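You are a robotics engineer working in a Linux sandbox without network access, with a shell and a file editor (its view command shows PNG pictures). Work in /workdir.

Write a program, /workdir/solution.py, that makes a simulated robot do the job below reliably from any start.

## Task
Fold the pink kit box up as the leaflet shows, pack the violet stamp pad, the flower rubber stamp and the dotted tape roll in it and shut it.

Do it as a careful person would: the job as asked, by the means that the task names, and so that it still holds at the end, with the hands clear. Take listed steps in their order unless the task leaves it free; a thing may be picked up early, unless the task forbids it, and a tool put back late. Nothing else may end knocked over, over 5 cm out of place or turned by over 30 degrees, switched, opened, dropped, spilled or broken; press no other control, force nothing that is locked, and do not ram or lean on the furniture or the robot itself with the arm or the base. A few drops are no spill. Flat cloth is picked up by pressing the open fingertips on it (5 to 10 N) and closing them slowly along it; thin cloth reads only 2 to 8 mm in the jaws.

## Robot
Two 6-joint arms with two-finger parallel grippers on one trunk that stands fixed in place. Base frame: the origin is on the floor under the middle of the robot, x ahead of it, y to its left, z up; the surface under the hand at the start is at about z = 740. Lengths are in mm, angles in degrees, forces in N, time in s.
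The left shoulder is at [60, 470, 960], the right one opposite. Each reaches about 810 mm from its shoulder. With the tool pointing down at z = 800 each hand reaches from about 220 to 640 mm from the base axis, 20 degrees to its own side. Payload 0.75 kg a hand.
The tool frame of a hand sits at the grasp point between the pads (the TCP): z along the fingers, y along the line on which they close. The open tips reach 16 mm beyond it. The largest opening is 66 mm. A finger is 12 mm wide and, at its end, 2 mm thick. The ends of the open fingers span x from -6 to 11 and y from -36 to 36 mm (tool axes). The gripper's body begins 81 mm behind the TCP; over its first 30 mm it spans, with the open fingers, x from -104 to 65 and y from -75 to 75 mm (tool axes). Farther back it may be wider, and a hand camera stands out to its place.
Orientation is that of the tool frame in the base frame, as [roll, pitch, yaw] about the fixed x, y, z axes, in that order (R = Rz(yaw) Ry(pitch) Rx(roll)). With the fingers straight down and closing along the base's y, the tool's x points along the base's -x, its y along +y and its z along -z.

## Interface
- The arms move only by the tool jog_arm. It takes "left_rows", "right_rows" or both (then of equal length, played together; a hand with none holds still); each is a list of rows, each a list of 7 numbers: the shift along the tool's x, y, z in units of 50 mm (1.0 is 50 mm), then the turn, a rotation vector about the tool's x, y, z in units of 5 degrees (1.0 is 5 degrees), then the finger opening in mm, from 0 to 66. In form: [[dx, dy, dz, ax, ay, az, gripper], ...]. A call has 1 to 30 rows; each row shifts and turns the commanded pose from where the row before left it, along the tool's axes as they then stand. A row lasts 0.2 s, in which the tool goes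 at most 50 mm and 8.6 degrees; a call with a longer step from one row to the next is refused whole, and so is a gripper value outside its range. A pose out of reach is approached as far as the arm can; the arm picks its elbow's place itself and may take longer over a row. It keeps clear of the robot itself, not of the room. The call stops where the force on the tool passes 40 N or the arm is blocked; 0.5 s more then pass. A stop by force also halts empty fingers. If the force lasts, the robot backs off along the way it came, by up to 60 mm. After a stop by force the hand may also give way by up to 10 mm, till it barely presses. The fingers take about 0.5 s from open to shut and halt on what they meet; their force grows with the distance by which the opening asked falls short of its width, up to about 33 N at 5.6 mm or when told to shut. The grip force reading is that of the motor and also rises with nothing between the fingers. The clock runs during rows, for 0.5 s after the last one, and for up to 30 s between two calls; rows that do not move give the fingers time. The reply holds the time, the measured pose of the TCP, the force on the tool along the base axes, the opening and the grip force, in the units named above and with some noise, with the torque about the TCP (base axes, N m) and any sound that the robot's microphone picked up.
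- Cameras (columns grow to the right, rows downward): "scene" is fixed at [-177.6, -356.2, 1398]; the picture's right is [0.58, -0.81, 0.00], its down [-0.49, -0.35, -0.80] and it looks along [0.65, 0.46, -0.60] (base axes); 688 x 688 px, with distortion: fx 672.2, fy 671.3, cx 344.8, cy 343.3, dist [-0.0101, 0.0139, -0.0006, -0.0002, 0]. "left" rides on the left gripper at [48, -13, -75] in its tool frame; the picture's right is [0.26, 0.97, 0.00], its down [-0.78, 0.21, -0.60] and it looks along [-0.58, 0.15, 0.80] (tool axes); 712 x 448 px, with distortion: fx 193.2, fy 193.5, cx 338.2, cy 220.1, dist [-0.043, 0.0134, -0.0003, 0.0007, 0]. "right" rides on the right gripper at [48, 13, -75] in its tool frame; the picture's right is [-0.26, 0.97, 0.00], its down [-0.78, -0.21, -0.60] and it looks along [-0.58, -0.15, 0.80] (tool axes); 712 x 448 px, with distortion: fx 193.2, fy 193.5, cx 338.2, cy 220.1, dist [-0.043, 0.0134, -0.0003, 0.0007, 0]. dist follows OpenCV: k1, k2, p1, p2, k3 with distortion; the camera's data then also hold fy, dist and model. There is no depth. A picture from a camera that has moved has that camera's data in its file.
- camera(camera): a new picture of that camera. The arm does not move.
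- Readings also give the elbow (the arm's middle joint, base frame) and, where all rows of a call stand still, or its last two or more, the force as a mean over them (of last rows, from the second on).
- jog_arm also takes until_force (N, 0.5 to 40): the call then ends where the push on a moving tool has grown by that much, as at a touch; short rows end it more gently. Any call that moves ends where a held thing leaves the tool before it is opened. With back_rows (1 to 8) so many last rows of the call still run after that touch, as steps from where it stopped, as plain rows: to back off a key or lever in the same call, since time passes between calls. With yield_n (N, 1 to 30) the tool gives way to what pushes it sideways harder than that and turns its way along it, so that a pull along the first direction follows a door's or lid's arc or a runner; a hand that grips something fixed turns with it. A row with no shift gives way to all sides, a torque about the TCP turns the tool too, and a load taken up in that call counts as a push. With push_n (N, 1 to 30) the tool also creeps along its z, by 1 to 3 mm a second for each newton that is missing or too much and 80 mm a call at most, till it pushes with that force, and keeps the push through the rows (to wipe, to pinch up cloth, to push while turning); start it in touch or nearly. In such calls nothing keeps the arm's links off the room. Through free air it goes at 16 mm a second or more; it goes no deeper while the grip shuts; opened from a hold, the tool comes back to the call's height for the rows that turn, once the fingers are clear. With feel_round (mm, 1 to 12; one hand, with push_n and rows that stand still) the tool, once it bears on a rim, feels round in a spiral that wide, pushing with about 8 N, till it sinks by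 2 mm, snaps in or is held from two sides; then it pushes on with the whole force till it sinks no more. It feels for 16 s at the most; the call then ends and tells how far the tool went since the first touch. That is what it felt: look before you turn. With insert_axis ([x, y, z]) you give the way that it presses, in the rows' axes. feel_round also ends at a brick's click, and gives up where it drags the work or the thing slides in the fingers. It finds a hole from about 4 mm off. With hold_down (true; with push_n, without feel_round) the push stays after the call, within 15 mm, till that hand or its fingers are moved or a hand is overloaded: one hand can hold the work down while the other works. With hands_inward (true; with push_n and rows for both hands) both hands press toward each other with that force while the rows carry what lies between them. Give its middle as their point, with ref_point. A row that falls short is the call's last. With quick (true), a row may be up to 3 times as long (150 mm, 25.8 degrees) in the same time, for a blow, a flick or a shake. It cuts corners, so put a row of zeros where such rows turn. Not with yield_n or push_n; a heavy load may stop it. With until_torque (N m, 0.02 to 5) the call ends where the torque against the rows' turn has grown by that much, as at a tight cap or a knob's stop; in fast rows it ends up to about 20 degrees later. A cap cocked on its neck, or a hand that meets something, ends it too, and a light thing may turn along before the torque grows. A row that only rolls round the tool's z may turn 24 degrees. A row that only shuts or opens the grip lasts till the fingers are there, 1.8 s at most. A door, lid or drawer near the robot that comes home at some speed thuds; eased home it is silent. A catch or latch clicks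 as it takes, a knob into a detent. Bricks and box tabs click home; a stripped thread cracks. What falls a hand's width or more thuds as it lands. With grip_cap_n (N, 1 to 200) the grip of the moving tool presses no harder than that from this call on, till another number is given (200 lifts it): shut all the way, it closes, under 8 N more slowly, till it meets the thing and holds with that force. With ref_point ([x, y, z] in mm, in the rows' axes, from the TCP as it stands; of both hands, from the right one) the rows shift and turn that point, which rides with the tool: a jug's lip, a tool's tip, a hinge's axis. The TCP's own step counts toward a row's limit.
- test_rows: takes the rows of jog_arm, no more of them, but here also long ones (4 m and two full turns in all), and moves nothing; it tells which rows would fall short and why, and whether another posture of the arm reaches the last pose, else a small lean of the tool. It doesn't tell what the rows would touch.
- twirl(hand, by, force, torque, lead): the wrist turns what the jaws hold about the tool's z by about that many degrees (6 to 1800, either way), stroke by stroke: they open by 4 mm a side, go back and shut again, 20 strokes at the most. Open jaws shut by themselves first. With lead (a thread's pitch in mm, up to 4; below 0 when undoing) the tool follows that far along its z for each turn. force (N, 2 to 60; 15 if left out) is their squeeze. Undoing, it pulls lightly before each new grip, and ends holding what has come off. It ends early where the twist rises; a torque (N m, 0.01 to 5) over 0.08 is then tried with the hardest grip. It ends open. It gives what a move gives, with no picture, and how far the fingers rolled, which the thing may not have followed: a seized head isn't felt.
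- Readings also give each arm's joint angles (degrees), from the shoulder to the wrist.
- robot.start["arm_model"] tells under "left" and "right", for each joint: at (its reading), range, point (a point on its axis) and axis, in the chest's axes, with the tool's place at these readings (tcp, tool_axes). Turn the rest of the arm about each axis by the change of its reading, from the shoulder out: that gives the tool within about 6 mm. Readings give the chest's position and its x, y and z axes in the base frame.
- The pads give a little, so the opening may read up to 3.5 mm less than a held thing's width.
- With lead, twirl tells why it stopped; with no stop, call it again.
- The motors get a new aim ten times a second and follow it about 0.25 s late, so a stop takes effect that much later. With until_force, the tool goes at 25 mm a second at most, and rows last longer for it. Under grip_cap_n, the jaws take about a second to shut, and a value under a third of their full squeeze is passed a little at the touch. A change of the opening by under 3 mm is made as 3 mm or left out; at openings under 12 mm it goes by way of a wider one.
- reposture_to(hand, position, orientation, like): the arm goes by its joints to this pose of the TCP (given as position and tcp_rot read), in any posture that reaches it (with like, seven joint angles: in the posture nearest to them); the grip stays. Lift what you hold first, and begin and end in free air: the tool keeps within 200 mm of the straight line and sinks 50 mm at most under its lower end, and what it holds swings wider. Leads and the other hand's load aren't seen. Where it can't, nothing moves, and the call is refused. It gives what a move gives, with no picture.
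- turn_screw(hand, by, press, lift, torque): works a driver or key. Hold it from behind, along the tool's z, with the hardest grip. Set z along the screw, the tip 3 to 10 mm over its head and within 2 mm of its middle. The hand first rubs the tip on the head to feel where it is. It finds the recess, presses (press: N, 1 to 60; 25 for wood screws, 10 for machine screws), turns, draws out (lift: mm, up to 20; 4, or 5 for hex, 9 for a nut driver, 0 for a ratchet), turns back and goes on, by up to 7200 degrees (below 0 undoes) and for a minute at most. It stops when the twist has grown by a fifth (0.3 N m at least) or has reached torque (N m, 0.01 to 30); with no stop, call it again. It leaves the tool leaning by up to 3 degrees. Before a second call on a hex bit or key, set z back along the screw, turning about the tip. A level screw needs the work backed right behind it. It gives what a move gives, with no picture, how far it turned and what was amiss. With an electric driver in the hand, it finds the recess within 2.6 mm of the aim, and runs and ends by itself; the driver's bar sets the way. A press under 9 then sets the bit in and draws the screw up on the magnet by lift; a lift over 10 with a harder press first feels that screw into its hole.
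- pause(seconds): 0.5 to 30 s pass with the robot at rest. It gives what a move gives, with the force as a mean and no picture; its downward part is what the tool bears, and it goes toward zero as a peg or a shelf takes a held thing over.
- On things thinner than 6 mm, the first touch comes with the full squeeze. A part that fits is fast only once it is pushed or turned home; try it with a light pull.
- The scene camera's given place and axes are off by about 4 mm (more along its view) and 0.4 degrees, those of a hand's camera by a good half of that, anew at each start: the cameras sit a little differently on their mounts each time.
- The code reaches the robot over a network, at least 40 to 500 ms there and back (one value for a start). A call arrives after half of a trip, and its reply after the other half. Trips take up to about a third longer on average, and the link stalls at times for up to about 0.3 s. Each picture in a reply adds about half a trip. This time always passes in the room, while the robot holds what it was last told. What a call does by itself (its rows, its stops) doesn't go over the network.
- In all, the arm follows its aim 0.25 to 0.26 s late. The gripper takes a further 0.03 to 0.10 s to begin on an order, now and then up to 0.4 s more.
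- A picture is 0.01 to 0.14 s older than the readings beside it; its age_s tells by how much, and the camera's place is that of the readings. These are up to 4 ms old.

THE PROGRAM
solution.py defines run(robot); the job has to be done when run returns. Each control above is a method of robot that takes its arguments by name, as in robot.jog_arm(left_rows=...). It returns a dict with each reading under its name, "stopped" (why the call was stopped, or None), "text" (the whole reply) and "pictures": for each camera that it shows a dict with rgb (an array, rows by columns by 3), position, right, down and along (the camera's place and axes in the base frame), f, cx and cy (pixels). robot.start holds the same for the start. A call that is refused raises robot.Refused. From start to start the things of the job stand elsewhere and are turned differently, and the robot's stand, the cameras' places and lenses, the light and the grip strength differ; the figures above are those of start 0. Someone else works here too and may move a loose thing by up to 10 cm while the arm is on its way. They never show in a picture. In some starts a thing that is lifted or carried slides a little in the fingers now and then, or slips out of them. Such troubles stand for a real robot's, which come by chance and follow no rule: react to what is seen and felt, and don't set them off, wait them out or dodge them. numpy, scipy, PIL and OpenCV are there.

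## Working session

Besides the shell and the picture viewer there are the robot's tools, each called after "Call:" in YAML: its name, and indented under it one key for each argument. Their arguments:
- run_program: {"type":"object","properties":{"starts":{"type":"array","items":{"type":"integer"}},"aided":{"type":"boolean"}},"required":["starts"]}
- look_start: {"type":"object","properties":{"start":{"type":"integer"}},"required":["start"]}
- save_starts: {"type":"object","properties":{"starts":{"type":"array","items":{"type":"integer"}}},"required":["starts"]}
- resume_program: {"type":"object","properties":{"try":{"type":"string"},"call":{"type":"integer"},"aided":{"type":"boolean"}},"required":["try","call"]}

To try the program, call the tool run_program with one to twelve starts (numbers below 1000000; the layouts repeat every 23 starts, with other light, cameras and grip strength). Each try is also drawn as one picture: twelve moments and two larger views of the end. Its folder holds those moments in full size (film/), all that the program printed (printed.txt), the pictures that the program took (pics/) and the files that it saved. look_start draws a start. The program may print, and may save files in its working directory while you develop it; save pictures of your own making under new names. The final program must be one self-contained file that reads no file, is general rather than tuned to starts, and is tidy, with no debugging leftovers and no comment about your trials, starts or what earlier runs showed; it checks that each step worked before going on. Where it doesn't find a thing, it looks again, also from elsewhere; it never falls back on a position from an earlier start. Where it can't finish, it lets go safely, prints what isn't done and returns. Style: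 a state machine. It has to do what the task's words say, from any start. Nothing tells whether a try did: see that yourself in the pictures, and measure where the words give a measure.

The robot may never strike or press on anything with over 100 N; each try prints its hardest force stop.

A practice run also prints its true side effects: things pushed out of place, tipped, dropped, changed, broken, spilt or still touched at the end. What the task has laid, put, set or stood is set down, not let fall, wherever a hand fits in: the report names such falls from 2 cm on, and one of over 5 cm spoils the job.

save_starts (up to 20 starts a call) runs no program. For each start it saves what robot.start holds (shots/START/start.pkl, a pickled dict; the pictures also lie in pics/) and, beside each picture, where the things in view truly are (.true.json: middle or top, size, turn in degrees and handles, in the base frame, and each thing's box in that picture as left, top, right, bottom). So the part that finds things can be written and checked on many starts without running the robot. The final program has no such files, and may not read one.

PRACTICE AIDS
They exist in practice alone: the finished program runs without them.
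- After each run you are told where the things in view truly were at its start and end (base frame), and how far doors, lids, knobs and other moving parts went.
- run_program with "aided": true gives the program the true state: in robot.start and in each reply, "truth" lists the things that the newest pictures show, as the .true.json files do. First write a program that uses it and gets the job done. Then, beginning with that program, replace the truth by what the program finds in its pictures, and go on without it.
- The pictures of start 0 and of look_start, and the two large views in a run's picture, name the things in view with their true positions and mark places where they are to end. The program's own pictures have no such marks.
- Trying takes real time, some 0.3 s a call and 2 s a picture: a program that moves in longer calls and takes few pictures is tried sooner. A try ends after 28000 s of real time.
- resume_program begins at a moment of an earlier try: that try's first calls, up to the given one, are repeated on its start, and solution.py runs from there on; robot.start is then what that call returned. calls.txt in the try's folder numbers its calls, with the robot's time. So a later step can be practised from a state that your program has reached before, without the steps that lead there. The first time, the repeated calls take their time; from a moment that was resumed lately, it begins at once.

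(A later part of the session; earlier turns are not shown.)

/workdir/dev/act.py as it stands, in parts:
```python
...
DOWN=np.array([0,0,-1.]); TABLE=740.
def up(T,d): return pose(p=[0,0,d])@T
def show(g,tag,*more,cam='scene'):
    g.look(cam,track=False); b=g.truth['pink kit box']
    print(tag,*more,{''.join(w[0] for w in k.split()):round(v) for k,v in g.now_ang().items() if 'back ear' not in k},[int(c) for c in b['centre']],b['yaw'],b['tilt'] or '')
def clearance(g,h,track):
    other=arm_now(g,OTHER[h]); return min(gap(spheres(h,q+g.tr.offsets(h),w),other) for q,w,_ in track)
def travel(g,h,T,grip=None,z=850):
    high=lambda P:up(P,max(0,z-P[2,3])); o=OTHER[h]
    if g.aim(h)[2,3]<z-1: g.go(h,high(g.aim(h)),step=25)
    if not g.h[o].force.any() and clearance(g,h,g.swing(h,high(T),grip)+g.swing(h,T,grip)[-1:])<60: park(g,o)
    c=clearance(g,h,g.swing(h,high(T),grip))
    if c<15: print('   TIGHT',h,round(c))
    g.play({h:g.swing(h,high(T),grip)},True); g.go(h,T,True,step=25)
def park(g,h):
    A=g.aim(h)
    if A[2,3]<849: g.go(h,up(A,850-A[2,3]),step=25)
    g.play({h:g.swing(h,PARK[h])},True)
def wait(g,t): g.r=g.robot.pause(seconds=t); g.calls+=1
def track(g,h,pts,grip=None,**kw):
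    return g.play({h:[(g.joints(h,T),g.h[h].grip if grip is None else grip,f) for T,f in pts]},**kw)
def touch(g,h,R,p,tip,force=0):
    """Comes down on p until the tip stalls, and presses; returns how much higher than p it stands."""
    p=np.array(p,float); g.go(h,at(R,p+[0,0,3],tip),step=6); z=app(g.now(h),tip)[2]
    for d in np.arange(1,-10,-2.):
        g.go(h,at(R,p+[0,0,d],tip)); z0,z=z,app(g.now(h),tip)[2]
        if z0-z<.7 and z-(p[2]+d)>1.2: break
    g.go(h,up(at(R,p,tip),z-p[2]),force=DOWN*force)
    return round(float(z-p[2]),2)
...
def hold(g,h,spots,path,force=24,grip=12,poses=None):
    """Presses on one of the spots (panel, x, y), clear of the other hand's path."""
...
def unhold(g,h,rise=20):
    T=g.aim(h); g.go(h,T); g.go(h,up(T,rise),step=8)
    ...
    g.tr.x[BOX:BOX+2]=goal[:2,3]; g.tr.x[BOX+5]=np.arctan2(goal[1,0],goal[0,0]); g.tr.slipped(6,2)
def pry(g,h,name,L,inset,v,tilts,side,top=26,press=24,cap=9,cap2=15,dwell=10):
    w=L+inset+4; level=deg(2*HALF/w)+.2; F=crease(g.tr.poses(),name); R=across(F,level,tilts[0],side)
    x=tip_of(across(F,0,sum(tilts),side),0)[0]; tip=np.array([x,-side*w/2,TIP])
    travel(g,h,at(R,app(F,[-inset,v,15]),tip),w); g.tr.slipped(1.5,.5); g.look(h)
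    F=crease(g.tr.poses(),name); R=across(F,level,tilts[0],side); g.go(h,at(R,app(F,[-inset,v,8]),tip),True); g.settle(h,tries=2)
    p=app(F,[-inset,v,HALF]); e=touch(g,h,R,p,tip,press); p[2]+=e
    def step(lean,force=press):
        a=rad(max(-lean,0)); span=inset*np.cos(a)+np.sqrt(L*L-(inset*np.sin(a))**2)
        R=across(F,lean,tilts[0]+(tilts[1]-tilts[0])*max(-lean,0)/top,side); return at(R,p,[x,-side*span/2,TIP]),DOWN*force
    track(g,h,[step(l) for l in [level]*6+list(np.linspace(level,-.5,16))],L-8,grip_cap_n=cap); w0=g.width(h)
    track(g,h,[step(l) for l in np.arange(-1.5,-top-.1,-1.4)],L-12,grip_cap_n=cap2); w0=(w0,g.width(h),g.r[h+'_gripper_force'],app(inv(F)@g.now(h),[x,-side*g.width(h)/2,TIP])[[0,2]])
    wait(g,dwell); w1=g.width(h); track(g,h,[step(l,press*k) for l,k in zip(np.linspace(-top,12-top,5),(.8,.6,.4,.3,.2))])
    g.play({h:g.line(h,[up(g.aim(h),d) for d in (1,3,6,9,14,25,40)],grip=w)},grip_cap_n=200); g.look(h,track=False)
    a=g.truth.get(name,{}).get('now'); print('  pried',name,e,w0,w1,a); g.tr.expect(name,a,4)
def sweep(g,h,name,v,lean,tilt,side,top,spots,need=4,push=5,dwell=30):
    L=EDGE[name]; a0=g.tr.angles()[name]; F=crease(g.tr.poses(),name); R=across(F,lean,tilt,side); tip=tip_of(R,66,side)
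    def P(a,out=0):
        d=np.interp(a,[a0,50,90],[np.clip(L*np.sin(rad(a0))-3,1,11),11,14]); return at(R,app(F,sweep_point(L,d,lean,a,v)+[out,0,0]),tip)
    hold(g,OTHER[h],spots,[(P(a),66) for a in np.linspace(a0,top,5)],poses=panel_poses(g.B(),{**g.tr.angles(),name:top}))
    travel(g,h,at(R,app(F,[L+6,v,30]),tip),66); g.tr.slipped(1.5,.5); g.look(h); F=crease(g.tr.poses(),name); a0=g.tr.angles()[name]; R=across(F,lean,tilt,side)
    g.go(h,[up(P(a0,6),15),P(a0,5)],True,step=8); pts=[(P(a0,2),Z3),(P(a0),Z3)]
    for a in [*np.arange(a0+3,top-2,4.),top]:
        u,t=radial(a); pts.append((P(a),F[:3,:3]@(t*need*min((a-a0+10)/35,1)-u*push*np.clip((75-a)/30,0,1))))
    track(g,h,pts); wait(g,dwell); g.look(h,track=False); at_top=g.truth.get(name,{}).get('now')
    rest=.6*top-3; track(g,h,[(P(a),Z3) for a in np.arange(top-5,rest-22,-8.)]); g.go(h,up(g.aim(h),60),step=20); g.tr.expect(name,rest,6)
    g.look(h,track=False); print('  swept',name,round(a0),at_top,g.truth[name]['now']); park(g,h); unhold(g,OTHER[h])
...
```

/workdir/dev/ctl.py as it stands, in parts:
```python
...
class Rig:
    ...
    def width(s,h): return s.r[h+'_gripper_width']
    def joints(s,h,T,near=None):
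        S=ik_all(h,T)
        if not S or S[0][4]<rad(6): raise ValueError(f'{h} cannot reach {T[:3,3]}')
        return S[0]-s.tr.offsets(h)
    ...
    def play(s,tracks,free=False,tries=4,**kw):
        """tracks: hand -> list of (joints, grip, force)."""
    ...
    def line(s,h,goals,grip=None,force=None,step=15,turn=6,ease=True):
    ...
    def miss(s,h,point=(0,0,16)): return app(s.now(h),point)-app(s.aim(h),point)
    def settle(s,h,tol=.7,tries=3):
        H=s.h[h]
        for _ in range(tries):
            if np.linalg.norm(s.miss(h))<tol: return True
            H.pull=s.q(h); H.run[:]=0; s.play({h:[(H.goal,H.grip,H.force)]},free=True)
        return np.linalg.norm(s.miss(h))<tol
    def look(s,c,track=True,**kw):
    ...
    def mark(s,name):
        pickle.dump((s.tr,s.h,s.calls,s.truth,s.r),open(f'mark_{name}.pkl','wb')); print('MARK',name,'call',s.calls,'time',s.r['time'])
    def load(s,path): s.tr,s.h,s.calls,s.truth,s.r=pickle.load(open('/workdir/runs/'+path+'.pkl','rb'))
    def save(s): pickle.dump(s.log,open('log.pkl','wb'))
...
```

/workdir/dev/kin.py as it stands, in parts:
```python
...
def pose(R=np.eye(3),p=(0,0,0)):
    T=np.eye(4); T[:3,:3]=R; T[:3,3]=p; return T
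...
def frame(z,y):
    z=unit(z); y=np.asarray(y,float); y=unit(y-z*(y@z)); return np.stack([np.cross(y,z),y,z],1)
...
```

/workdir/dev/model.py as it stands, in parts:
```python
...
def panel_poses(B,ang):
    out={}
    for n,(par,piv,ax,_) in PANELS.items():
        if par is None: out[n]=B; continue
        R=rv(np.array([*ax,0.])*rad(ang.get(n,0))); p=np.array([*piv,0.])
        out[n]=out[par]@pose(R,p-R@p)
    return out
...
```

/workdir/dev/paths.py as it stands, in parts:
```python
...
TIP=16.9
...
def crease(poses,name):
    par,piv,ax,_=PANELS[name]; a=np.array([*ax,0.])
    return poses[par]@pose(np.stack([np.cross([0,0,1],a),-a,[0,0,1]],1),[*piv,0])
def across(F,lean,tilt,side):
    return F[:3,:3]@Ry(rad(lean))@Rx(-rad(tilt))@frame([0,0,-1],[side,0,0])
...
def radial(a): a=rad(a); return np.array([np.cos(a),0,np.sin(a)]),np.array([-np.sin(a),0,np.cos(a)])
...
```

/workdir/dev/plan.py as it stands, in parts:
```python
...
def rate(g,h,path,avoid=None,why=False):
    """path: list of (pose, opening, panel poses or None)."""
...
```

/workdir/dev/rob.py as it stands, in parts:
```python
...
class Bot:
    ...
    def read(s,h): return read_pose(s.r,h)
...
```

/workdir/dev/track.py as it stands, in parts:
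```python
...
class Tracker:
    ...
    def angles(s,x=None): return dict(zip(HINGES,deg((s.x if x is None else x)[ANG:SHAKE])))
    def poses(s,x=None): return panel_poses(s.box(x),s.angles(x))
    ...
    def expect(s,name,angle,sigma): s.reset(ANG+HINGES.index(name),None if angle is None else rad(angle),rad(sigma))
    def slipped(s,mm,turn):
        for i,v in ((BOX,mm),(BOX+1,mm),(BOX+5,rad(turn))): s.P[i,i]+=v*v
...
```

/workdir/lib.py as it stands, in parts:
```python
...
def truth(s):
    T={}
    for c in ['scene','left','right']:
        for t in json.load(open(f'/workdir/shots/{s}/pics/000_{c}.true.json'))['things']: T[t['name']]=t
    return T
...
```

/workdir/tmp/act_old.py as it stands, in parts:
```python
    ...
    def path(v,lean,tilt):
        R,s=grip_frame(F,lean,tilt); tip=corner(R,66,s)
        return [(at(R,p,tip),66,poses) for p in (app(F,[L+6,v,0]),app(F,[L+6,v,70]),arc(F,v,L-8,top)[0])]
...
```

```bash
cd /workdir && cat > tmp/s7.py <<'E'
import sys; sys.path.insert(0,'/workdir/dev')
from paths import *
class G: tr=Tracker()
def pp(B,name,L,inset,v,side):
    F=crease(panel_poses(B,{}),name); w=L+inset
    return [(at(across(F,l,0,side),app(F,[-inset,v,z]),[2.5,-side*w/2,TIP]),w,None) for l,z in ((3,1.4),(3,40),(-12,1.4),(-24,1.4))]
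for xc in (385,425,445):
  for yc in (-55,-70,-85):
    B=pose(p=[xc,yc,741.4])
    print(xc,yc,[(n[:7],v,[float(round(rate(G,h,pp(B,n,L,i,v,s)),1)) for s in (1,-1)]) for n,L,i,v,h in (('right lid wing',41,18,220,'left'),('left lid wing',41,18,-215,'left'),('lid flap',41,18,0,'left'),('wall top',54,7,0,'right'))])
  B=pose(p=[xc,110,741.4]); print('  A',[(n[:7],v,[float(round(rate(G,'left',pp(B,n,49.5,11,v,s)),1)) for s in (1,-1)]) for n,v in (('right side',45),('left side',-45))])
E
python3 tmp/s7.py
```

```text
385 -55 [('right l', 220, [1.1, 0.8]), ('left li', -215, [1.1, 1.1]), ('lid fla', 0, [1.1, 1.1]), ('wall to', 0, [1.1, 1.1])]
385 -70 [('right l', 220, [1.1, 0.8]), ('left li', -215, [1.1, 1.1]), ('lid fla', 0, [1.1, 1.1]), ('wall to', 0, [1.1, 1.1])]
385 -85 [('right l', 220, [1.1, 0.8]), ('left li', -215, [1.1, 1.1]), ('lid fla', 0, [1.1, 1.1]), ('wall to', 0, [1.1, 1.1])]
  A [('right s', 45, [1.1, 1.0]), ('left si', -45, [1.1, 1.1])]
425 -55 [('right l', 220, [1.1, 1.1]), ('left li', -215, [1.1, 1.1]), ('lid fla', 0, [1.1, 1.1]), ('wall to', 0, [1.1, 1.1])]
425 -70 [('right l', 220, [1.0, 1.0]), ('left li', -215, [1.1, 1.1]), ('lid fla', 0, [1.1, 1.1]), ('wall to', 0, [1.1, 1.1])]
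425 -85 [('right l', 220, [0.7, 0.8]), ('left li', -215, [1.1, 1.1]), ('lid fla', 0, [1.1, 1.1]), ('wall to', 0, [1.1, 1.1])]
  A [('right s', 45, [0.7, 0.8]), ('left si', -45, [1.1, 1.1])]
445 -55 [('right l', 220, [0.7, 0.8]), ('left li', -215, [1.1, 1.1]), ('lid fla', 0, [1.1, 1.1]), ('wall to', 0, [1.1, 1.1])]
445 -70 [('right l', 220, [0.3, 0.4]), ('left li', -215, [1.1, 1.1]), ('lid fla', 0, [1.1, 1.1]), ('wall to', 0, [1.1, 1.1])]
445 -85 [('right l', 220, [-1.3, -1.1]), ('left li', -215, [1.1, 1.1]), ('lid fla', 0, [1.1, 1.1]), ('wall to', 0, [1.1, 1.1])]
  A [('right s', 45, [-1.3, -1.1]), ('left si', -45, [1.1, 1.1])]
```

```bash
cd /workdir && python3 - <<'E'
s=open('dev/act.py').read()
a=s.index('def pry('); b=s.index('def sweep(')
s=s[:a]+'''def pry(g,h,name,L,inset,v,side,top=24,press=24):
    for k in range(6):
        if pry_once(g,h,name,L,inset-(0,0,3,0,3,5)[k]*(inset>10),v+(0,6,-6)[k%3],side,top,press,(9,9,10,10,11,9)[k]): return True
def pry_once(g,h,name,L,inset,v,side,top,press,cap):
    w=L+inset+4; level=deg(2*HALF/w)+.2; tip=np.array([2.5,-side*w/2,TIP])
    def step(lean,z=0,force=0):
        a=rad(max(-lean,0)); span=inset*np.cos(a)+np.sqrt(L*L-(inset*np.sin(a))**2)
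        return at(across(F,lean,0,side),app(F,[-inset,v,HALF+z]),[2.5,-side*(span if force else w)/2,TIP]),DOWN*force
    F=crease(g.tr.poses(),name); travel(g,h,step(level,14)[0],w); g.tr.slipped(4,1); g.look(h)
    F=crease(g.tr.poses(),name); g.go(h,step(level,7)[0],True); g.settle(h,tries=2)
    e=touch(g,h,across(F,level,0,side),app(F,[-inset,v,HALF]),tip,press); lean=0; gripping=lambda:g.r[h+'_gripper_force']>3.5 and g.width(h)>L-3
    track(g,h,[step(l,e,press) for l in [level]*7+list(np.linspace(level,-.5,16))],L-8,grip_cap_n=cap); ws=[g.width(h)]
    for seg in np.array_split(np.arange(-1.5,-top-.1,-1.4),3):
        if not gripping(): break
        track(g,h,[step(l,e,press) for l in seg]); lean=seg[-1]; ws.append(g.width(h))
    ok=gripping()
    if ok: wait(g,6)
    track(g,h,[step(lean*l,e,press*k) for l,k in zip(np.linspace(1,.5,5),(.8,.6,.4,.3,.2))])
    g.play({h:g.line(h,[up(g.aim(h),d) for d in (1,3,6,9,14,25,40)],grip=w)},grip_cap_n=200); g.look(h,track=False)
    a=g.truth.get(name,{}).get('now'); print('  pried',name,e,ws,ok,a); g.tr.expect(name,15 if ok else 3,4); return ok
'''+s[b:]
s+='''def raise_back(g,h,wing,lean,side):
    def P(a,w=3,out=0):
        F=crease(g.tr.poses(),'back wall'); u,t=radial(a); x=np.sign(PANELS[wing][1][0])*87
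        R=g.B()[:3,:3]@Rx(-rad(lean))@frame([0,0,-1],[side,0,0])
        return at(R,app(F,124*u+(24+out)*t)+g.B()[:3,0]*x,[2.5,0,TIP-6])
    hold(g,OTHER[h],[('base',x,y) for y in (0,-20) for x in (0,30,-30)],[(P(a),3) for a in (0,30,60,90)],poses=panel_poses(g.B(),{**g.tr.angles(),'back wall':90}))
    travel(g,h,P(0,out=45),24); g.tr.slipped(3,1); g.look(h); g.go(h,P(0),True,step=8); g.play({h:g.line(h,[P(0)]*6,grip=0)},grip_cap_n=9)
    for seg in np.array_split(np.arange(3,94,3.),3): track(g,h,[(P(a),Z3) for a in seg]); show(g,'  back',seg[-1],g.width(h),g.miss(h),cam=h)
    wait(g,30); track(g,h,[(P(a),Z3) for a in np.arange(88,50,-4.)]); g.play({h:g.line(h,[g.aim(h)]*2,grip=24)},grip_cap_n=200); g.go(h,P(52,out=45),step=12)
    g.tr.expect('back wall',51,6); g.tr.expect('lid',0,4); park(g,h); unhold(g,OTHER[h]); park(g,OTHER[h]); show(g,'  set')
def shut_path(F,back0,lid0,v,side):
    rows=[]
    for s in np.r_[np.linspace(0,1,11),np.linspace(1,2,25)[1:]]:
        back,lid=np.interp(s,[0,1,2],[back0,90,90]),np.interp(s,[0,1,2],[lid0,lid0+4,90]); psi=back+lid; u,t=radial(psi)
        lean=np.interp(psi,[50,120,180],[50,40,35]); R=F[:3,:3]@Ry(rad(lean))@frame([0,0,-1],[0,side,0])
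        p=49.2*radial(back)[0]+133*u-HALF*t-np.interp(psi,[50,110],[22,28])*radial(max(psi,108-lean))[0]+[0,v,0]
        x=max((-6,11),key=lambda x:(F[:3,:3]@t)@R[:,0]*x)
        rows.append((at(R,app(F,p),[x,0,TIP]),20,F[:3,:3]@t*np.interp(s,[0,1,2],[0,1.5,2]),back,lid))
    return rows
def steady(g,h,side,lean=36,force=20):
    F=crease(g.tr.poses(),'front wall'); R=across(F,lean,0,side); p=app(F,[-3.5,0,51]); tip=np.array([2.5,0,TIP])
    travel(g,h,at(R,p+[0,0,20],tip),0); g.tr.slipped(3,1); g.look(h); F=crease(g.tr.poses(),'front wall'); p=app(F,[-3.5,0,51])
    g.go(h,at(R,p+[0,0,8],tip),True); g.settle(h,tries=2); print('  steady',touch(g,h,R,p,tip,force),g.miss(h))
def shut(g,h,side):
    steady(g,OTHER[h],-1); a=g.tr.angles(); F=crease(g.tr.poses(),'back wall'); P=shut_path(F,a['back wall'],a['lid'],0,side); out=pose(p=F[:3,0]*20)
    print('  rate',rate(g,h,[(T,w,None) for T,w,*_ in P[::4]]),clearance(g,h,[(g.joints(h,T),w,0) for T,w,*_ in P[::4]]))
    travel(g,h,up(out@P[0][0],40),20,z=900); g.go(h,out@P[0][0],True)
    for i,j in ((0,11),(11,19),(19,25),(25,30),(30,35)):
        g.play({h:[(g.joints(h,T),w,f) for T,w,f,*_ in P[i:j]]}); g.look(h,track=False); show(g,'  shut',round(P[j-1][3]),round(P[j-1][4]),g.miss(h))
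'''
s=s.replace("if 'back ear' not in k}","if 'front ear' not in k}")
open('dev/act.py','w').write(s)
E
cat > solution.py <<'E'
import sys; sys.path.insert(0,'/workdir/dev')
from act import *
def run(robot):
    g=Rig(robot)
    try: work(g)
    finally: g.save()
def work(g):
    g.load('039_start4/mark_C')
    pry(g,'left','left lid wing',41,18,-215,1); pry(g,'left','right lid wing',41,18,218,1); pry(g,'left','lid flap',41,18,0,1); g.mark('pried')
    S=lambda *xs:[('lid',x,y) for x in xs for y in (140,165)]
    sweep(g,'left','left lid wing',-215,10,0,-1,150,S(0,30,60)); sweep(g,'left','right lid wing',215,10,20,1,150,S(-40,0)); sweep(g,'left','lid flap',-40,20,0,1,170,S(-40,0,30)); park(g,'right'); g.look('scene'); g.mark('wings')
    raise_back(g,'left','left lid wing',15,1); g.look('scene'); g.mark('back')
E
```

```text
(no output)
```

Call:
resume_program:
  try: "039_start4"
  call: 350
  aided: true

```text
start 4: the program ran to its end; ended at 1443 s after 200 calls; force stops 0; side effects: none; picture: runs/042_start4/film.png
truly, at the start (base frame, mm): pink kit box middle [392.0, 9.0, 741.0], turned -3.0 degrees; violet stamp pad middle [444.0, -259.0, 748.0], turned 48.0 degrees; pink kit box inside top [392.0, 10.0, 743.0], turned -3.0 degrees; flower rubber stamp middle [455.0, -347.0, 749.0], turned 93.0 degrees; dotted tape roll middle [534.0, -282.0, 749.0], turned 161.0 degrees; pink kit box inner wall middle [385.0, -143.0, 741.0], turned to -0.0 degrees (shut 90.0, open 0.0); pink kit box left side middle [276.0, 14.0, 741.0], turned to 0.0 degrees (shut 90.0, open 0.0); pink kit box back wall middle [396.0, 105.0, 741.0], turned to -0.0 degrees (shut 90.0, open 0.0); pink kit box wall top middle [387.0, -115.0, 741.0], turned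 to -0.0 degrees (shut 90.0, open 0.0); pink kit box left back ear middle [280.0, 109.0, 741.0], turned to 0.0 degrees (shut 90.0, open 0.0); pink kit box front wall middle [388.0, -87.0, 741.0], turned to -0.0 degrees (shut 90.0, open 0.0); pink kit box left front ear middle [272.0, -84.0, 741.0], turned to -0.0 degrees (shut 90.0, open 0.0); pink kit box right side middle [508.0, 4.0, 741.0], turned to 0.0 degrees (shut 90.0, open 0.0); pink kit box right back ear middle [512.0, 99.0, 741.0], turned to 0.0 degrees (shut 90.0, open 0.0); pink kit box lid middle [400.0, 196.0, 741.0], turned to -0.0 degrees (shut 90.0, open 0.0); pink kit box left lid wing middle [295.0, 203.0, 741.0], turned to 0.0 degrees (shut 90.0, open 0.0)
truly, at the end (base frame, mm): pink kit box middle [394.0, -97.0, 741.0], turned 0.0 degrees; pink kit box inside top [394.0, -96.0, 743.0], turned 0.0 degrees; flower rubber stamp middle [455.0, -347.0, 749.0], turned 93.0 degrees; dotted tape roll middle [534.0, -282.0, 749.0], turned 161.0 degrees; red swatch pad middle [295.0, 530.0, 752.0], turned -90.0 degrees; spine bar middle [351.0, 530.0, 751.0], turned -90.0 degrees; purple swatch pad middle [419.0, 530.0, 752.0], turned -90.0 degrees; slatted paper rest middle [410.0, 530.0, 744.0], turned -90.0 degrees; pink kit box lid flap middle [393.0, 125.0, 876.0], turned to 7.0 degrees (shut 90.0, open 0.0); pink kit box wall top middle [395.0, -166.0, 791.0], turned to 80.5 degrees (shut 90.0, open 0.0); pink kit box front wall middle [395.0, -169.0, 766.0], turned to 89.5 degrees (shut 90.0, open 0.0); pink kit box inner wall middle [395.0, -162.0, 768.0], turned to 98.6 degrees (shut 90.0, open 0.0); orange swatch pad middle [497.0, 530.0, 752.0], turned -90.0 degrees; pink kit box left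 side middle [303.0, -98.0, 766.0], turned to 89.8 degrees (shut 90.0, open 0.0); pink kit box left lid wing middle [306.0, 51.0, 834.0], turned to 89.3 degrees (shut 90.0, open 0.0); pink kit box lid middle [394.0, 61.0, 818.0], turned to -0.4 degrees (shut 90.0, open 0.0)
truly, parts that move: pink kit box inner wall turns from 90 (shut) to 0 (open) degrees: -0 at the start, -0 to 98.7 on the way, 98.6 at the end; pink kit box left side turns from 90 (shut) to 0 (open) degrees: 0 at the start, 0 to 89.9 on the way, 89.8 at the end; pink kit box back wall turns from 90 (shut) to 0 (open) degrees: -0 at the start, -0 to 90.5 on the way, 41.4 at the end; pink kit box wall top turns from 90 (shut) to 0 (open) degrees: -0 at the start, -0 to 80.5 on the way, 80.5 at the end; pink kit box left back ear turns from 90 (shut) to 0 (open) degrees: 0 at the start, 0 to 90.1 on the way, 90.1 at the end; pink kit box front wall turns from 90 (shut) to 0 (open) degrees: -0 at the start, -0 to 89.5 on the way, 89.5 at the end; pink kit box left front ear turns from 90 (shut) to 0 (open) degrees: -0 at the start, -0 to 89.6 on the way, 89.6 at the end; pink kit box right side turns from 90 (shut) to 0 (open) degrees: 0 at the start, 0 to 91.6 on the way, 89.9 at the end
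  pried left lid wing 0.63 [55.9, 44.8] False 0.1
  pried left lid wing 0.7 [58.9, 50.9] False 0.1
  pried left lid wing 0.77 [58.9, 58.1, 56.6, 55.5] True 14.9
  pried right lid wing 1.58 [56.6, 55.9, 54.7, 35.0] False 8.4
  pried right lid wing 1.06 [56.6, 55.5, 54.0, 47.5] True 19.6
  pried lid flap 0.23 [58.5, 57.8, 56.6, 55.1] True 15.1
MARK pried call 455 time 1110.6
  plan hold right (4, np.int64(90), 40, 0) 0.5
  swept left lid wing 16 156.0 93.4
  plan hold right (0, np.int64(30), 20, 180) 0.99
  swept right lid wing 20 155.5 93.0
  plan hold right (0, np.int64(90), 20, 180) 0.99
  swept lid flap 19 8.2 8.2
MARK wings call 522 time 1356.2
  plan hold right (3, np.int64(90), 10, 180) 1.0
  back 33.0 2.7 [ 0.3  4.3 -4. ] {'lf': 8, 'llw': 90, 'l': 9, 'iw': 99, 'lbe': 88, 'rlw': 93, 'bw': 24, 'ls': 90, 'rbe': 84, 'rs': 90, 'fw': 90, 'wt': 80} [395, -96, 741] 0.0 
  back 63.0 2.7 [ 0.5  2.3 -0.7] {'lf': 8, 'llw': 90, 'l': 12, 'iw': 99, 'lbe': 88, 'rlw': 93, 'bw': 54, 'ls': 90, 'rbe': 87, 'rs': 90, 'fw': 90, 'wt': 80} [394, -96, 741] 0.0 
  back 93.0 2.7 [0.9 0.5 9.3] {'lf': 1, 'llw': 91, 'l': -6, 'iw': 99, 'lbe': 90, 'rlw': 93, 'bw': 90, 'ls': 90, 'rbe': 90, 'rs': 90, 'fw': 90, 'wt': 80} [394, -96, 741] 0.0 
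  set {'lf': 7, 'llw': 89, 'iw': 99, 'lbe': 90, 'rlw': 93, 'bw': 90, 'ls': 90, 'rbe': 90, 'rs': 90, 'fw': 90, 'wt': 80} [394, -97, 741] 0.0 
MARK back call 550 time 1442.1
```

```bash
cd /workdir; wc -l dev/*.py solution.py; cat dev/kin.py dev/model.py
```

```text
  165 dev/act.py
  111 dev/ctl.py
   41 dev/flat.py
   50 dev/kin.py
   45 dev/model.py
   33 dev/paths.py
   46 dev/plan.py
   48 dev/rob.py
  138 dev/track.py
   12 solution.py
  689 total
import numpy as np, cv2, pickle
from scipy.spatial.transform import Rotation as Rot
rad=np.radians; deg=np.degrees
def rv(v): return cv2.Rodrigues(np.asarray(v,float))[0]
def logr(R): return Rot.from_matrix(R).as_rotvec()
def Rx(a): c,s=np.cos(a),np.sin(a); return np.array([[1,0,0],[0,c,-s],[0,s,c]])
def Ry(a): c,s=np.cos(a),np.sin(a); return np.array([[c,0,s],[0,1,0],[-s,0,c]])
def Rz(a): c,s=np.cos(a),np.sin(a); return np.array([[c,-s,0],[s,c,0],[0,0,1]])
def unit(v): v=np.asarray(v,float); return v/np.linalg.norm(v)
def pose(R=np.eye(3),p=(0,0,0)):
    T=np.eye(4); T[:3,:3]=R; T[:3,3]=p; return T
def inv(T): return pose(T[:3,:3].T,-T[:3,:3].T@T[:3,3])
def app(T,P): return np.asarray(P,float)@T[:3,:3].T+T[:3,3]
def frame(z,y):
    z=unit(z); y=np.asarray(y,float); y=unit(y-z*(y@z)); return np.stack([np.cross(y,z),y,z],1)
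UP=np.array([59.55,300.]); FORE=300.; HAND=199.7
LIM=rad([[-175,175],[-104,70],[2,178],[-175,175],[-105,126],[-175,175]])
TOOL0=np.array([[0,0,1.],[0,1,0],[-1,0,0]])
def shoulder(side): return np.array([60.,470. if side=='left' else -470.,960.])
def fk(side,q,full=False):
    s=-1 if side=='left' else 1
    p0=shoulder(side); R0=Rz(s*q[0]); R1=R0@Ry(q[1]); p2=p0+R1@[UP[0],0,UP[1]]
    R2=R1@Ry(q[2]-np.pi/2); p4=p2+R2[:,0]*FORE; R3=R2@Rx(s*q[3]); R4=R3@Ry(q[4]); R5=R4@Rx(s*q[5])
    T=pose(R5@TOOL0,p4+R5[:,0]*HAND)
    if not full: return T
    return T,np.array([p0,p0,p2,p4,p4,p4]),np.array([[0,0,s],R0[:,1],R0[:,1],s*R2[:,0],R3[:,1],s*R4[:,0]])
def jac(side,q):
    T,P,A=fk(side,q,True); return np.vstack([np.cross(A,T[:3,3]-P).T,A.T])
def ik_all(side,T):
    s=-1 if side=='left' else 1
    w=T[:3,3]-T[:3,2]*HAND-shoulder(side); r=np.hypot(w[0],w[1]); d=np.hypot(r,w[2]); L=np.hypot(*UP)
    c=(L*L+d*d-FORE**2)/(2*L*d)
    if abs(c)>=1: return []
    el=np.arctan2(w[2],r)+np.arccos(c); q1=np.arctan2(UP[1],UP[0])-el
    f=np.arctan2(L*np.sin(el)-w[2],r-L*np.cos(el)); q2=f-q1+np.pi/2; yaw=np.arctan2(w[1],w[0])
    M=(Rz(yaw)@Ry(f)).T@T[:3,:3]@TOOL0.T; out=[]
    for g in (1,-1):
        b=g*np.arccos(np.clip(M[0,0],-1,1)); a=np.arctan2(g*M[1,0],-g*M[2,0]); c=np.arctan2(g*M[0,1],g*M[0,2])
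        out.append(np.array([s*yaw,q1,q2,s*a,b,s*c]))
    return out
def ik(side,T,near=None,margin=0):
    S=[q for q in ik_all(side,T) if np.all(q>LIM[:,0]+margin) and np.all(q<LIM[:,1]-margin)]
    if not S: return None
    if near is None: return S[0]
    return min(S,key=lambda q:np.abs(q-near).sum())
def read_pose(r,side): return pose(Rot.from_euler('xyz',r[side+'_tcp_rot'],degrees=True).as_matrix(),r[side+'_position'])
def read_q(r,side): return rad(np.array(r[side+'_joint angles'])[[0,1,3,4,5,6]])
def cam_pose(c):
    U,_,V=np.linalg.svd(np.stack([c['right'],c['down'],c['along']],1)); return pose(U@V,c['position'])
def lerp(A,B,t): return pose(A[:3,:3]@rv(t*logr(A[:3,:3].T@B[:3,:3])),A[:3,3]+t*(B[:3,3]-A[:3,3]))
from kin import *
HALF=1.4
def mir(P): return [(-x,y) for x,y in P[::-1]]
_side=[(91.5,-68.3),(141,-68.3),(141,68.3),(91.5,68.3)]
_be=[(95,68.3),(139,68.3),(139,105.5),(128.7,125),(95,125)]
_fe=[(95,-68.3),(95,-128.8),(129,-128.8),(139,-108),(139,-68.3)]
_wing=[(87,127.3),(96,129.3),(105.3,135.6),(116,148.7),(128,172),(128,231),(87,247.5)]
PANELS={
 'base':(None,None,None,[(-91.5,-71.5),(91.5,-71.5),(91.5,71.5),(-91.5,71.5)]),
 'right side':('base',(91.5,0),(0,-1),_side),'left side':('base',(-91.5,0),(0,1),mir(_side)),
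 'right back ear':('right side',(0,68.3),(1,0),_be),'left back ear':('left side',(0,68.3),(1,0),mir(_be)),
 'right front ear':('right side',(0,-68.3),(-1,0),_fe),'left front ear':('left side',(0,-68.3),(-1,0),mir(_fe)),
 'front wall':('base',(0,-71.5),(-1,0),[(-92,-120.7),(92,-120.7),(92,-71.5),(-92,-71.5)]),
 'wall top':('front wall',(0,-120.7),(-1,0),[(-88.5,-127.3),(88.5,-127.3),(88.5,-120.7),(-88.5,-120.7)]),
 'inner wall':('wall top',(0,-127.3),(-1,0),[(-86,-174.8),(-68,-174.8),(-66,-177.8),(-35,-177.8),(-33,-174.8),(33,-174.8),(35,-177.8),(66,-177.8),(68,-174.8),(86,-174.8),(88.5,-127.3),(-88.5,-127.3)]),
 'back wall':('base',(0,71.5),(1,0),[(-92,71.5),(92,71.5),(92,120.7),(-92,120.7)]),
 'lid':('back wall',(0,120.7),(1,0),[(-87.8,120.7),(87.8,120.7),(87.8,254.1),(-87.8,254.1)]),
 'right lid wing':('lid',(87,0),(0,-1),_wing),'left lid wing':('lid',(-87,0),(0,1),mir(_wing)),
 'lid flap':('lid',(0,253.3),(1,0),[(-82.4,253.3),(82.4,253.3),(70.4,294.3),(-70.4,294.3)]),
}
NAMES=list(PANELS)
def panel_poses(B,ang):
    out={}
    for n,(par,piv,ax,_) in PANELS.items():
        if par is None: out[n]=B; continue
        R=rv(np.array([*ax,0.])*rad(ang.get(n,0))); p=np.array([*piv,0.])
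        out[n]=out[par]@pose(R,p-R@p)
    return out
def project(cam,C,P):
    d=app(inv(C),P); z=np.where(d[...,2]<3,np.nan,d[...,2]); x=d[...,0]/z; y=d[...,1]/z
    k1,k2,p1,p2,k3=cam['dist']; r2=x*x+y*y; f=1+k1*r2+k2*r2*r2+k3*r2**3
    return np.stack([cam['f']*(x*f+2*p1*x*y+p2*(r2+2*x*x))+cam['cx'],cam['fy']*(y*f+p1*(r2+2*y*y)+2*p2*x*y)+cam['cy']],-1)
def rays(cam,C,uv):
    K=np.array([[cam['f'],0,cam['cx']],[0,cam['fy'],cam['cy']],[0,0,1]])
    xy=cv2.undistortPointsIter(np.asarray(uv,float).reshape(-1,1,2),K,np.array(cam['dist'],float),None,None,(cv2.TERM_CRITERIA_COUNT,30,0))[:,0]
    return np.c_[xy,np.ones(len(xy))]@C[:3,:3].T
def inside(poly,xy):
    a=np.array(poly,float); b=np.roll(a,-1,0); x=xy[:,0:1]; y=xy[:,1:2]
    with np.errstate(all='ignore'):
        return (((a[:,1]>y)!=(b[:,1]>y))&(x<a[:,0]+(y-a[:,1])*(b[:,0]-a[:,0])/(b[:,1]-a[:,1]))).sum(1)%2==1
def draw(img,cam,C,B,ang,col=(0,0,255),S=1):
    for n,T in panel_poses(B,ang).items():
        P=np.array(PANELS[n][3]); Q=np.roll(P,-1,0); t=np.linspace(0,1,8)[None,:,None]
        L=(P[:,None]*(1-t)+Q[:,None]*t).reshape(-1,2); uv=project(cam,C,app(T,np.c_[L,np.zeros(len(L))]))
        if np.all(np.isfinite(uv)) and np.abs(uv).max()<5000: cv2.polylines(img,[np.round(((uv+.5)*S-.5)*16).astype(np.int32)],True,col,1,cv2.LINE_AA,4)
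```

```bash
cd /workdir; cat dev/track.py
```

```text
from model import *
from scipy.ndimage import map_coordinates
HINGES=NAMES[1:]
ARM={'left':0,'right':12}; SCENE=24; BOX=30; ANG=36; SHAKE=50; NX=56
def lineage(n): return [] if n=='base' else lineage(PANELS[n][0])+[HINGES.index(n)]
def edge_samples(step=5):
    P=[];N=[];K=[];E=[]
    for k,(n,(_,_,_,poly)) in enumerate(PANELS.items()):
        a=np.array(poly,float); b=np.roll(a,-1,0)
        for j,(p,q) in enumerate(zip(a,b)):
            L=np.linalg.norm(q-p)
            if L<8: continue
            for t in np.linspace(3/L,1-3/L,max(1,int(L/step))):
                P.append([*(p+t*(q-p)),0]);N.append([(q[1]-p[1])/L,(p[0]-q[0])/L,0]);K.append(k);E.append(20*k+j)
    return np.array(P),np.array(N),np.array(K),np.array(E)
EP,EN,EK,EE=edge_samples()
CARRIES=np.array([[j in lineage(n) for j in range(len(HINGES))] for n in NAMES])
FINGER_EDGES=[((-1.6,.2,16),(-23.7,6.3,-45),14),((7.9,4.1,16),(16.4,21.2,-25),12),((0,.1,16.3),(6,.1,16.3),3)]
def sample(img,uv,order=1): return map_coordinates(img,[uv[...,1],uv[...,0]],order=order,mode='nearest')
def peak(d,s):
    j=np.clip(d.argmax(1),1,d.shape[1]-2); i=np.arange(len(j)); a,b,c=d[i,j-1],d[i,j],d[i,j+1]
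    return s[j]+(s[1]-s[0])*np.clip(.5*(a-c)/np.minimum(a-2*b+c,-1e-9),-.5,.5),b
def hits(poses,eye,X):
    """For rays from eye through X: the ray parameter (1 at X) at which each panel is hit, or inf."""
    out=np.full((len(X),len(NAMES)),np.inf)
    for k,n in enumerate(NAMES):
        Ti=inv(poses[n]); e=app(Ti,eye); x=app(Ti,X)
        with np.errstate(all='ignore'): t=e[2]/(e[2]-x[:,2])
        t=np.where(np.isfinite(t),t,-1); ok=(t>0)&inside(PANELS[n][3],(e+t[:,None]*(x-e))[:,:2]); out[ok,k]=t[ok]
    return out
class View:
    def __init__(s,name,pic,r):
        s.name=name; s.pic=pic; s.C=cam_pose(pic)
        f=cv2.GaussianBlur(pic['rgb'].astype(np.float32),(0,0),.6); tot=f.sum(-1)
        s.pink=(f[...,0]-f[...,1])/(tot+20); s.lum=tot/3
        lit=s.lum[s.pink>.04]; s.level=np.percentile(lit,70) if len(lit)>50 else 120
        s.dark=cv2.dilate(((s.lum<.5*s.level)&(s.pink<.05)|(s.lum<.25*s.level)).astype(np.uint8),np.ones((3,3)))
        if name in ARM: s.q=read_q(r,name); s.T=read_pose(r,name); s.width=r[name+'_gripper_width']
class Tracker:
    def __init__(s):
        s.x=np.zeros(NX); s.x[BOX+2]=741.4
        arm=[*rad([1.5,1.5,1.5,3,3,3]),2.5,2.5,3,*rad([.2]*3)]
        s.P=np.diag(np.array(arm*2+[5,5,5,*rad([.5]*3)]+[10,10,1,1e-4,1e-4,rad(3)]+[1e-4]*14+[0]*6)**2)
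    def box(s,x=None):
        x=s.x if x is None else x; return pose(Rz(x[BOX+5])@Ry(x[BOX+4])@Rx(x[BOX+3]),x[BOX:BOX+3])
    def angles(s,x=None): return dict(zip(HINGES,deg((s.x if x is None else x)[ANG:SHAKE])))
    def poses(s,x=None): return panel_poses(s.box(x),s.angles(x))
    def reset(s,i,value,sigma):
        if value is not None: s.x[i]=value
        s.P[i,:]=0; s.P[:,i]=0; s.P[i,i]=sigma**2
    def expect(s,name,angle,sigma): s.reset(ANG+HINGES.index(name),None if angle is None else rad(angle),rad(sigma))
    def slipped(s,mm,turn):
        for i,v in ((BOX,mm),(BOX+1,mm),(BOX+5,rad(turn))): s.P[i,i]+=v*v
    def moved(s,h,q):
        """The joints' errors depend a little on the posture."""
        seen=s.__dict__.setdefault('seen',{}); i=np.arange(6)+ARM[h]
        s.P[i,i]+=rad(.25)**2*min(np.abs(q-seen.get(h,q+1)).max()/.5,1); seen[h]=q
    def offsets(s,h): return s.x[ARM[h]:ARM[h]+6]
    def true_pose(s,h,q,T,x=None):
        x=s.x if x is None else x; return fk(h,q+x[ARM[h]:ARM[h]+6])@inv(fk(h,q))@T
    def mount(s,v,x):
        m=x[ARM[v.name]+6:ARM[v.name]+12]; return pose(p=m[:3])@inv(v.T)@v.C@pose(rv(m[3:]))
    def camera(s,v,x=None):
        x=s.x if x is None else x
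        C=s.true_pose(v.name,v.q,v.T,x)@s.mount(v,x) if v.name in ARM else v.C@pose(rv(x[SCENE+3:SCENE+6]),x[SCENE:SCENE+3])
        return C@pose(rv(x[SHAKE+3:]),x[SHAKE:SHAKE+3])
    def twists(s,f,x,idx):
        """Small motions (in its own axes) of the frame f(x) per unit of each listed state."""
        Fi=inv(f(x)); out=np.zeros((6,NX))
        for i in idx:
            y=x.copy(); y[i]+=1e-5; D=Fi@f(y); out[:,i]=np.array([*D[:3,3],D[2,1],D[0,2],D[1,0]])/1e-5
        return out
    def normals(s,v,C,X,tangent,outward):
        uv=project(v.pic,C,X); G=np.stack([project(v.pic,C,X+.01*e)-uv for e in np.eye(3)],-1)/.01
        t=np.einsum('nij,nj->ni',G,tangent); n=np.c_[t[:,1],-t[:,0]]; n/=np.linalg.norm(n,axis=1)[:,None]+1e-12
        g=np.einsum('ni,nij->nj',n,G); sg=np.where((g*outward).sum(1)<0,-1,1)[:,None]
        return uv,n*sg,g*sg
    def camera_rows(s,C,X,g,tw): return -np.c_[g@C[:3,:3],np.cross(X-C[:3,3],g)@C[:3,:3]]@tw
    def finger_edges(s,v,x,reach):
        X=[];Tn=[];O=[]
        for side in (-1,1):
            for a,b,n in FINGER_EDGES:
                a,b,c=[np.array([p[0],side*(p[1]+v.width/2),p[2]]) for p in (a,b,(3,1,0))]
                for t in np.linspace(.07,.97,n): X.append(a+t*(b-a)); Tn.append(unit(b-a)); O.append(c)
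        X=np.array(X); C=s.mount(v,x); uv,n,g=s.normals(v,C,X,np.array(Tn),X-np.array(O))
        sg=np.sign((n*(uv-project(v.pic,C,np.array(O)))).sum(1))[:,None]; n=n*sg; g=g*sg
        o=np.arange(-reach-1.5,reach+1.6,.5); pr=sample(v.lum,uv[:,None]+n[:,None]*o[:,None])
        e,st=peak((pr[:,4:]-pr[:,:-4])/(pr[:,:-4]+30),o[2:-2]); ok=st>.35; k=ARM[v.name]+6
        return s.camera_rows(C,X,g,s.twists(lambda y:s.mount(v,y),x,range(k,k+6)))[ok],e[ok],np.full(ok.sum(),3.)
    def box_edges(s,v,x,P,least):
        C=s.camera(v,x); eye=C[:3,3]; poses=s.poses(x); T=np.array([poses[n] for n in NAMES])[EK]; R=T[:,:3,:3]
        mid=np.einsum('nij,nj->ni',R,EP)+T[:,:3,3]; m=np.einsum('nij,nj->ni',R,EN); up=R[:,:,2]; look=eye-mid
        face=np.sign((look*up).sum(1)); rim=(look*m).sum(1)>0
        X=mid+up*(HALF*face*np.where(rim,-1,1))[:,None]; tan=np.cross(up,m)
        out=np.cross(tan,look); out/=np.linalg.norm(out,axis=1)[:,None]; out*=np.sign((out*(m+(X-mid))).sum(1))[:,None]
        uv,n,g=s.normals(v,C,X,tan,out); H,W=v.lum.shape; dist=np.linalg.norm(look,axis=1); px=np.linalg.norm(g,axis=1)
        ok=np.isfinite(px)&(uv[:,0]>4)&(uv[:,0]<W-5)&(uv[:,1]>4)&(uv[:,1]<H-5)&((look@C[:3,2])<-.35*dist)
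        for gap in (np.full(len(px),2.),np.maximum(4/px,4)):
            i=np.where(ok)[0]; ok[i]=~np.isfinite(hits(poses,eye,X[i]+out[i]*gap[i,None])).any(1)
        X,uv,n,g,K,E=X[ok],uv[ok],n[ok],g[ok],EK[ok],EE[ok]
        own=range(ARM[v.name],ARM[v.name]+12) if v.name in ARM else range(SCENE,SCENE+6)
        J=s.camera_rows(C,X,g,s.twists(lambda y:s.camera(v,y),x,[*own,*range(SHAKE,NX)]))
        J-=s.camera_rows(s.box(x),X,g,s.twists(s.box,x,range(BOX,ANG)))
        for j,name in enumerate(HINGES):
            _,piv,ax,_=PANELS[name]; F=poses[name]
            J[:,ANG+j]=CARRIES[K,j]*(np.cross(F[:3,:3]@[*ax,0],X-app(F,[*piv,0]))*g).sum(1)
        reach=np.clip(least*np.sqrt(((J@P)*J).sum(1)),2.5,40)
        if not len(X): return J,reach,reach,None
        o=np.arange(-np.ceil(reach.max())-2,np.ceil(reach.max())+2.1,.5); S=uv[:,None]+n[:,None]*o[:,None]
        pr=sample(v.pink,S); dk=sample(v.dark,S,0); o=o[2:-2]
        d=np.where((dk[:,:-4]+dk[:,4:]>0)|(pr[:,:-4]<.01)|(pr[:,4:]>.03)|(np.abs(o)>reach[:,None]+1),0,pr[:,:-4]-pr[:,4:])
        e,st=peak(d*(1-.3*np.abs(o)/(reach[:,None]+1)),o); ok=st>.03
        count=np.bincount(E[ok],minlength=E.max()+1)[E]; w=4/(1+count/4)
        return J[ok],e[ok],w[ok],dict(uv=uv,n=n,e=e,ok=ok,K=K,reach=reach)
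    def update(s,views,fingers=False,shake=1.):
        for v in views:
            for i,sg in enumerate([.3]*3+[rad(.08)]*3): s.reset(SHAKE+i,0,sg*shake)
            x0=s.x.copy(); x=x0.copy(); A=np.linalg.inv(s.P); mind=[3,2.5,1.7,1.2,.8,.5,.3,.15,.05]
            for k,span in enumerate(mind):
                J,e,w,info=s.box_edges(v,x,s.P,span); tol=np.maximum(info['reach'][info['ok']]/5,.5) if info else e
                if fingers:
                    Jf,ef,wf=s.finger_edges(v,x,max(2,12-2*k)); J=np.r_[J,Jf]; e=np.r_[e,ef]; w=np.r_[w,wf]; tol=np.r_[tol,np.full(len(ef),max(.5,2.5-.5*k))]
                d=np.zeros(NX)
                for _ in range(8):
                    r=e-J@d; ww=w/(1+(r/tol)**2)**(1 if k<4 else 2)*(.5/tol)**(1 if k<4 else 2)
                    Hs=J.T@(J*ww[:,None])+A; d=np.linalg.solve(Hs,J.T@(ww*e)-A@(x-x0))
                x=x+d
            s.x=x; P=np.linalg.inv(Hs); s.P=(P+P.T)/2; v.info=info; v.x=x.copy(); r=e-J@d
            v.good=int((np.abs(r)<1).sum()); v.found=len(r)
    def sigma(s,name): return deg(np.sqrt(s.P[(ANG+HINGES.index(name),)*2]))
def overlay(tr,v,S=1,gamma=.8):
    im=cv2.resize((255*(v.pic['rgb'][...,::-1]/255.)**gamma).astype(np.uint8),None,fx=S,fy=S,interpolation=cv2.INTER_CUBIC); x=getattr(v,'x',tr.x)
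    draw(im,v.pic,tr.camera(v,x),tr.box(x),tr.angles(x),(255,80,0),S)
    f=getattr(v,'info',None)
    if f:
        for p,ok,e in zip(f['uv']+f['n']*f['e'][:,None]*f['ok'][:,None],f['ok'],f['e']):
            if ok: cv2.circle(im,tuple(int(a) for a in (p+.5)*S),1,(0,255,255) if abs(e)<1 else (0,0,255),-1)
    return im
```

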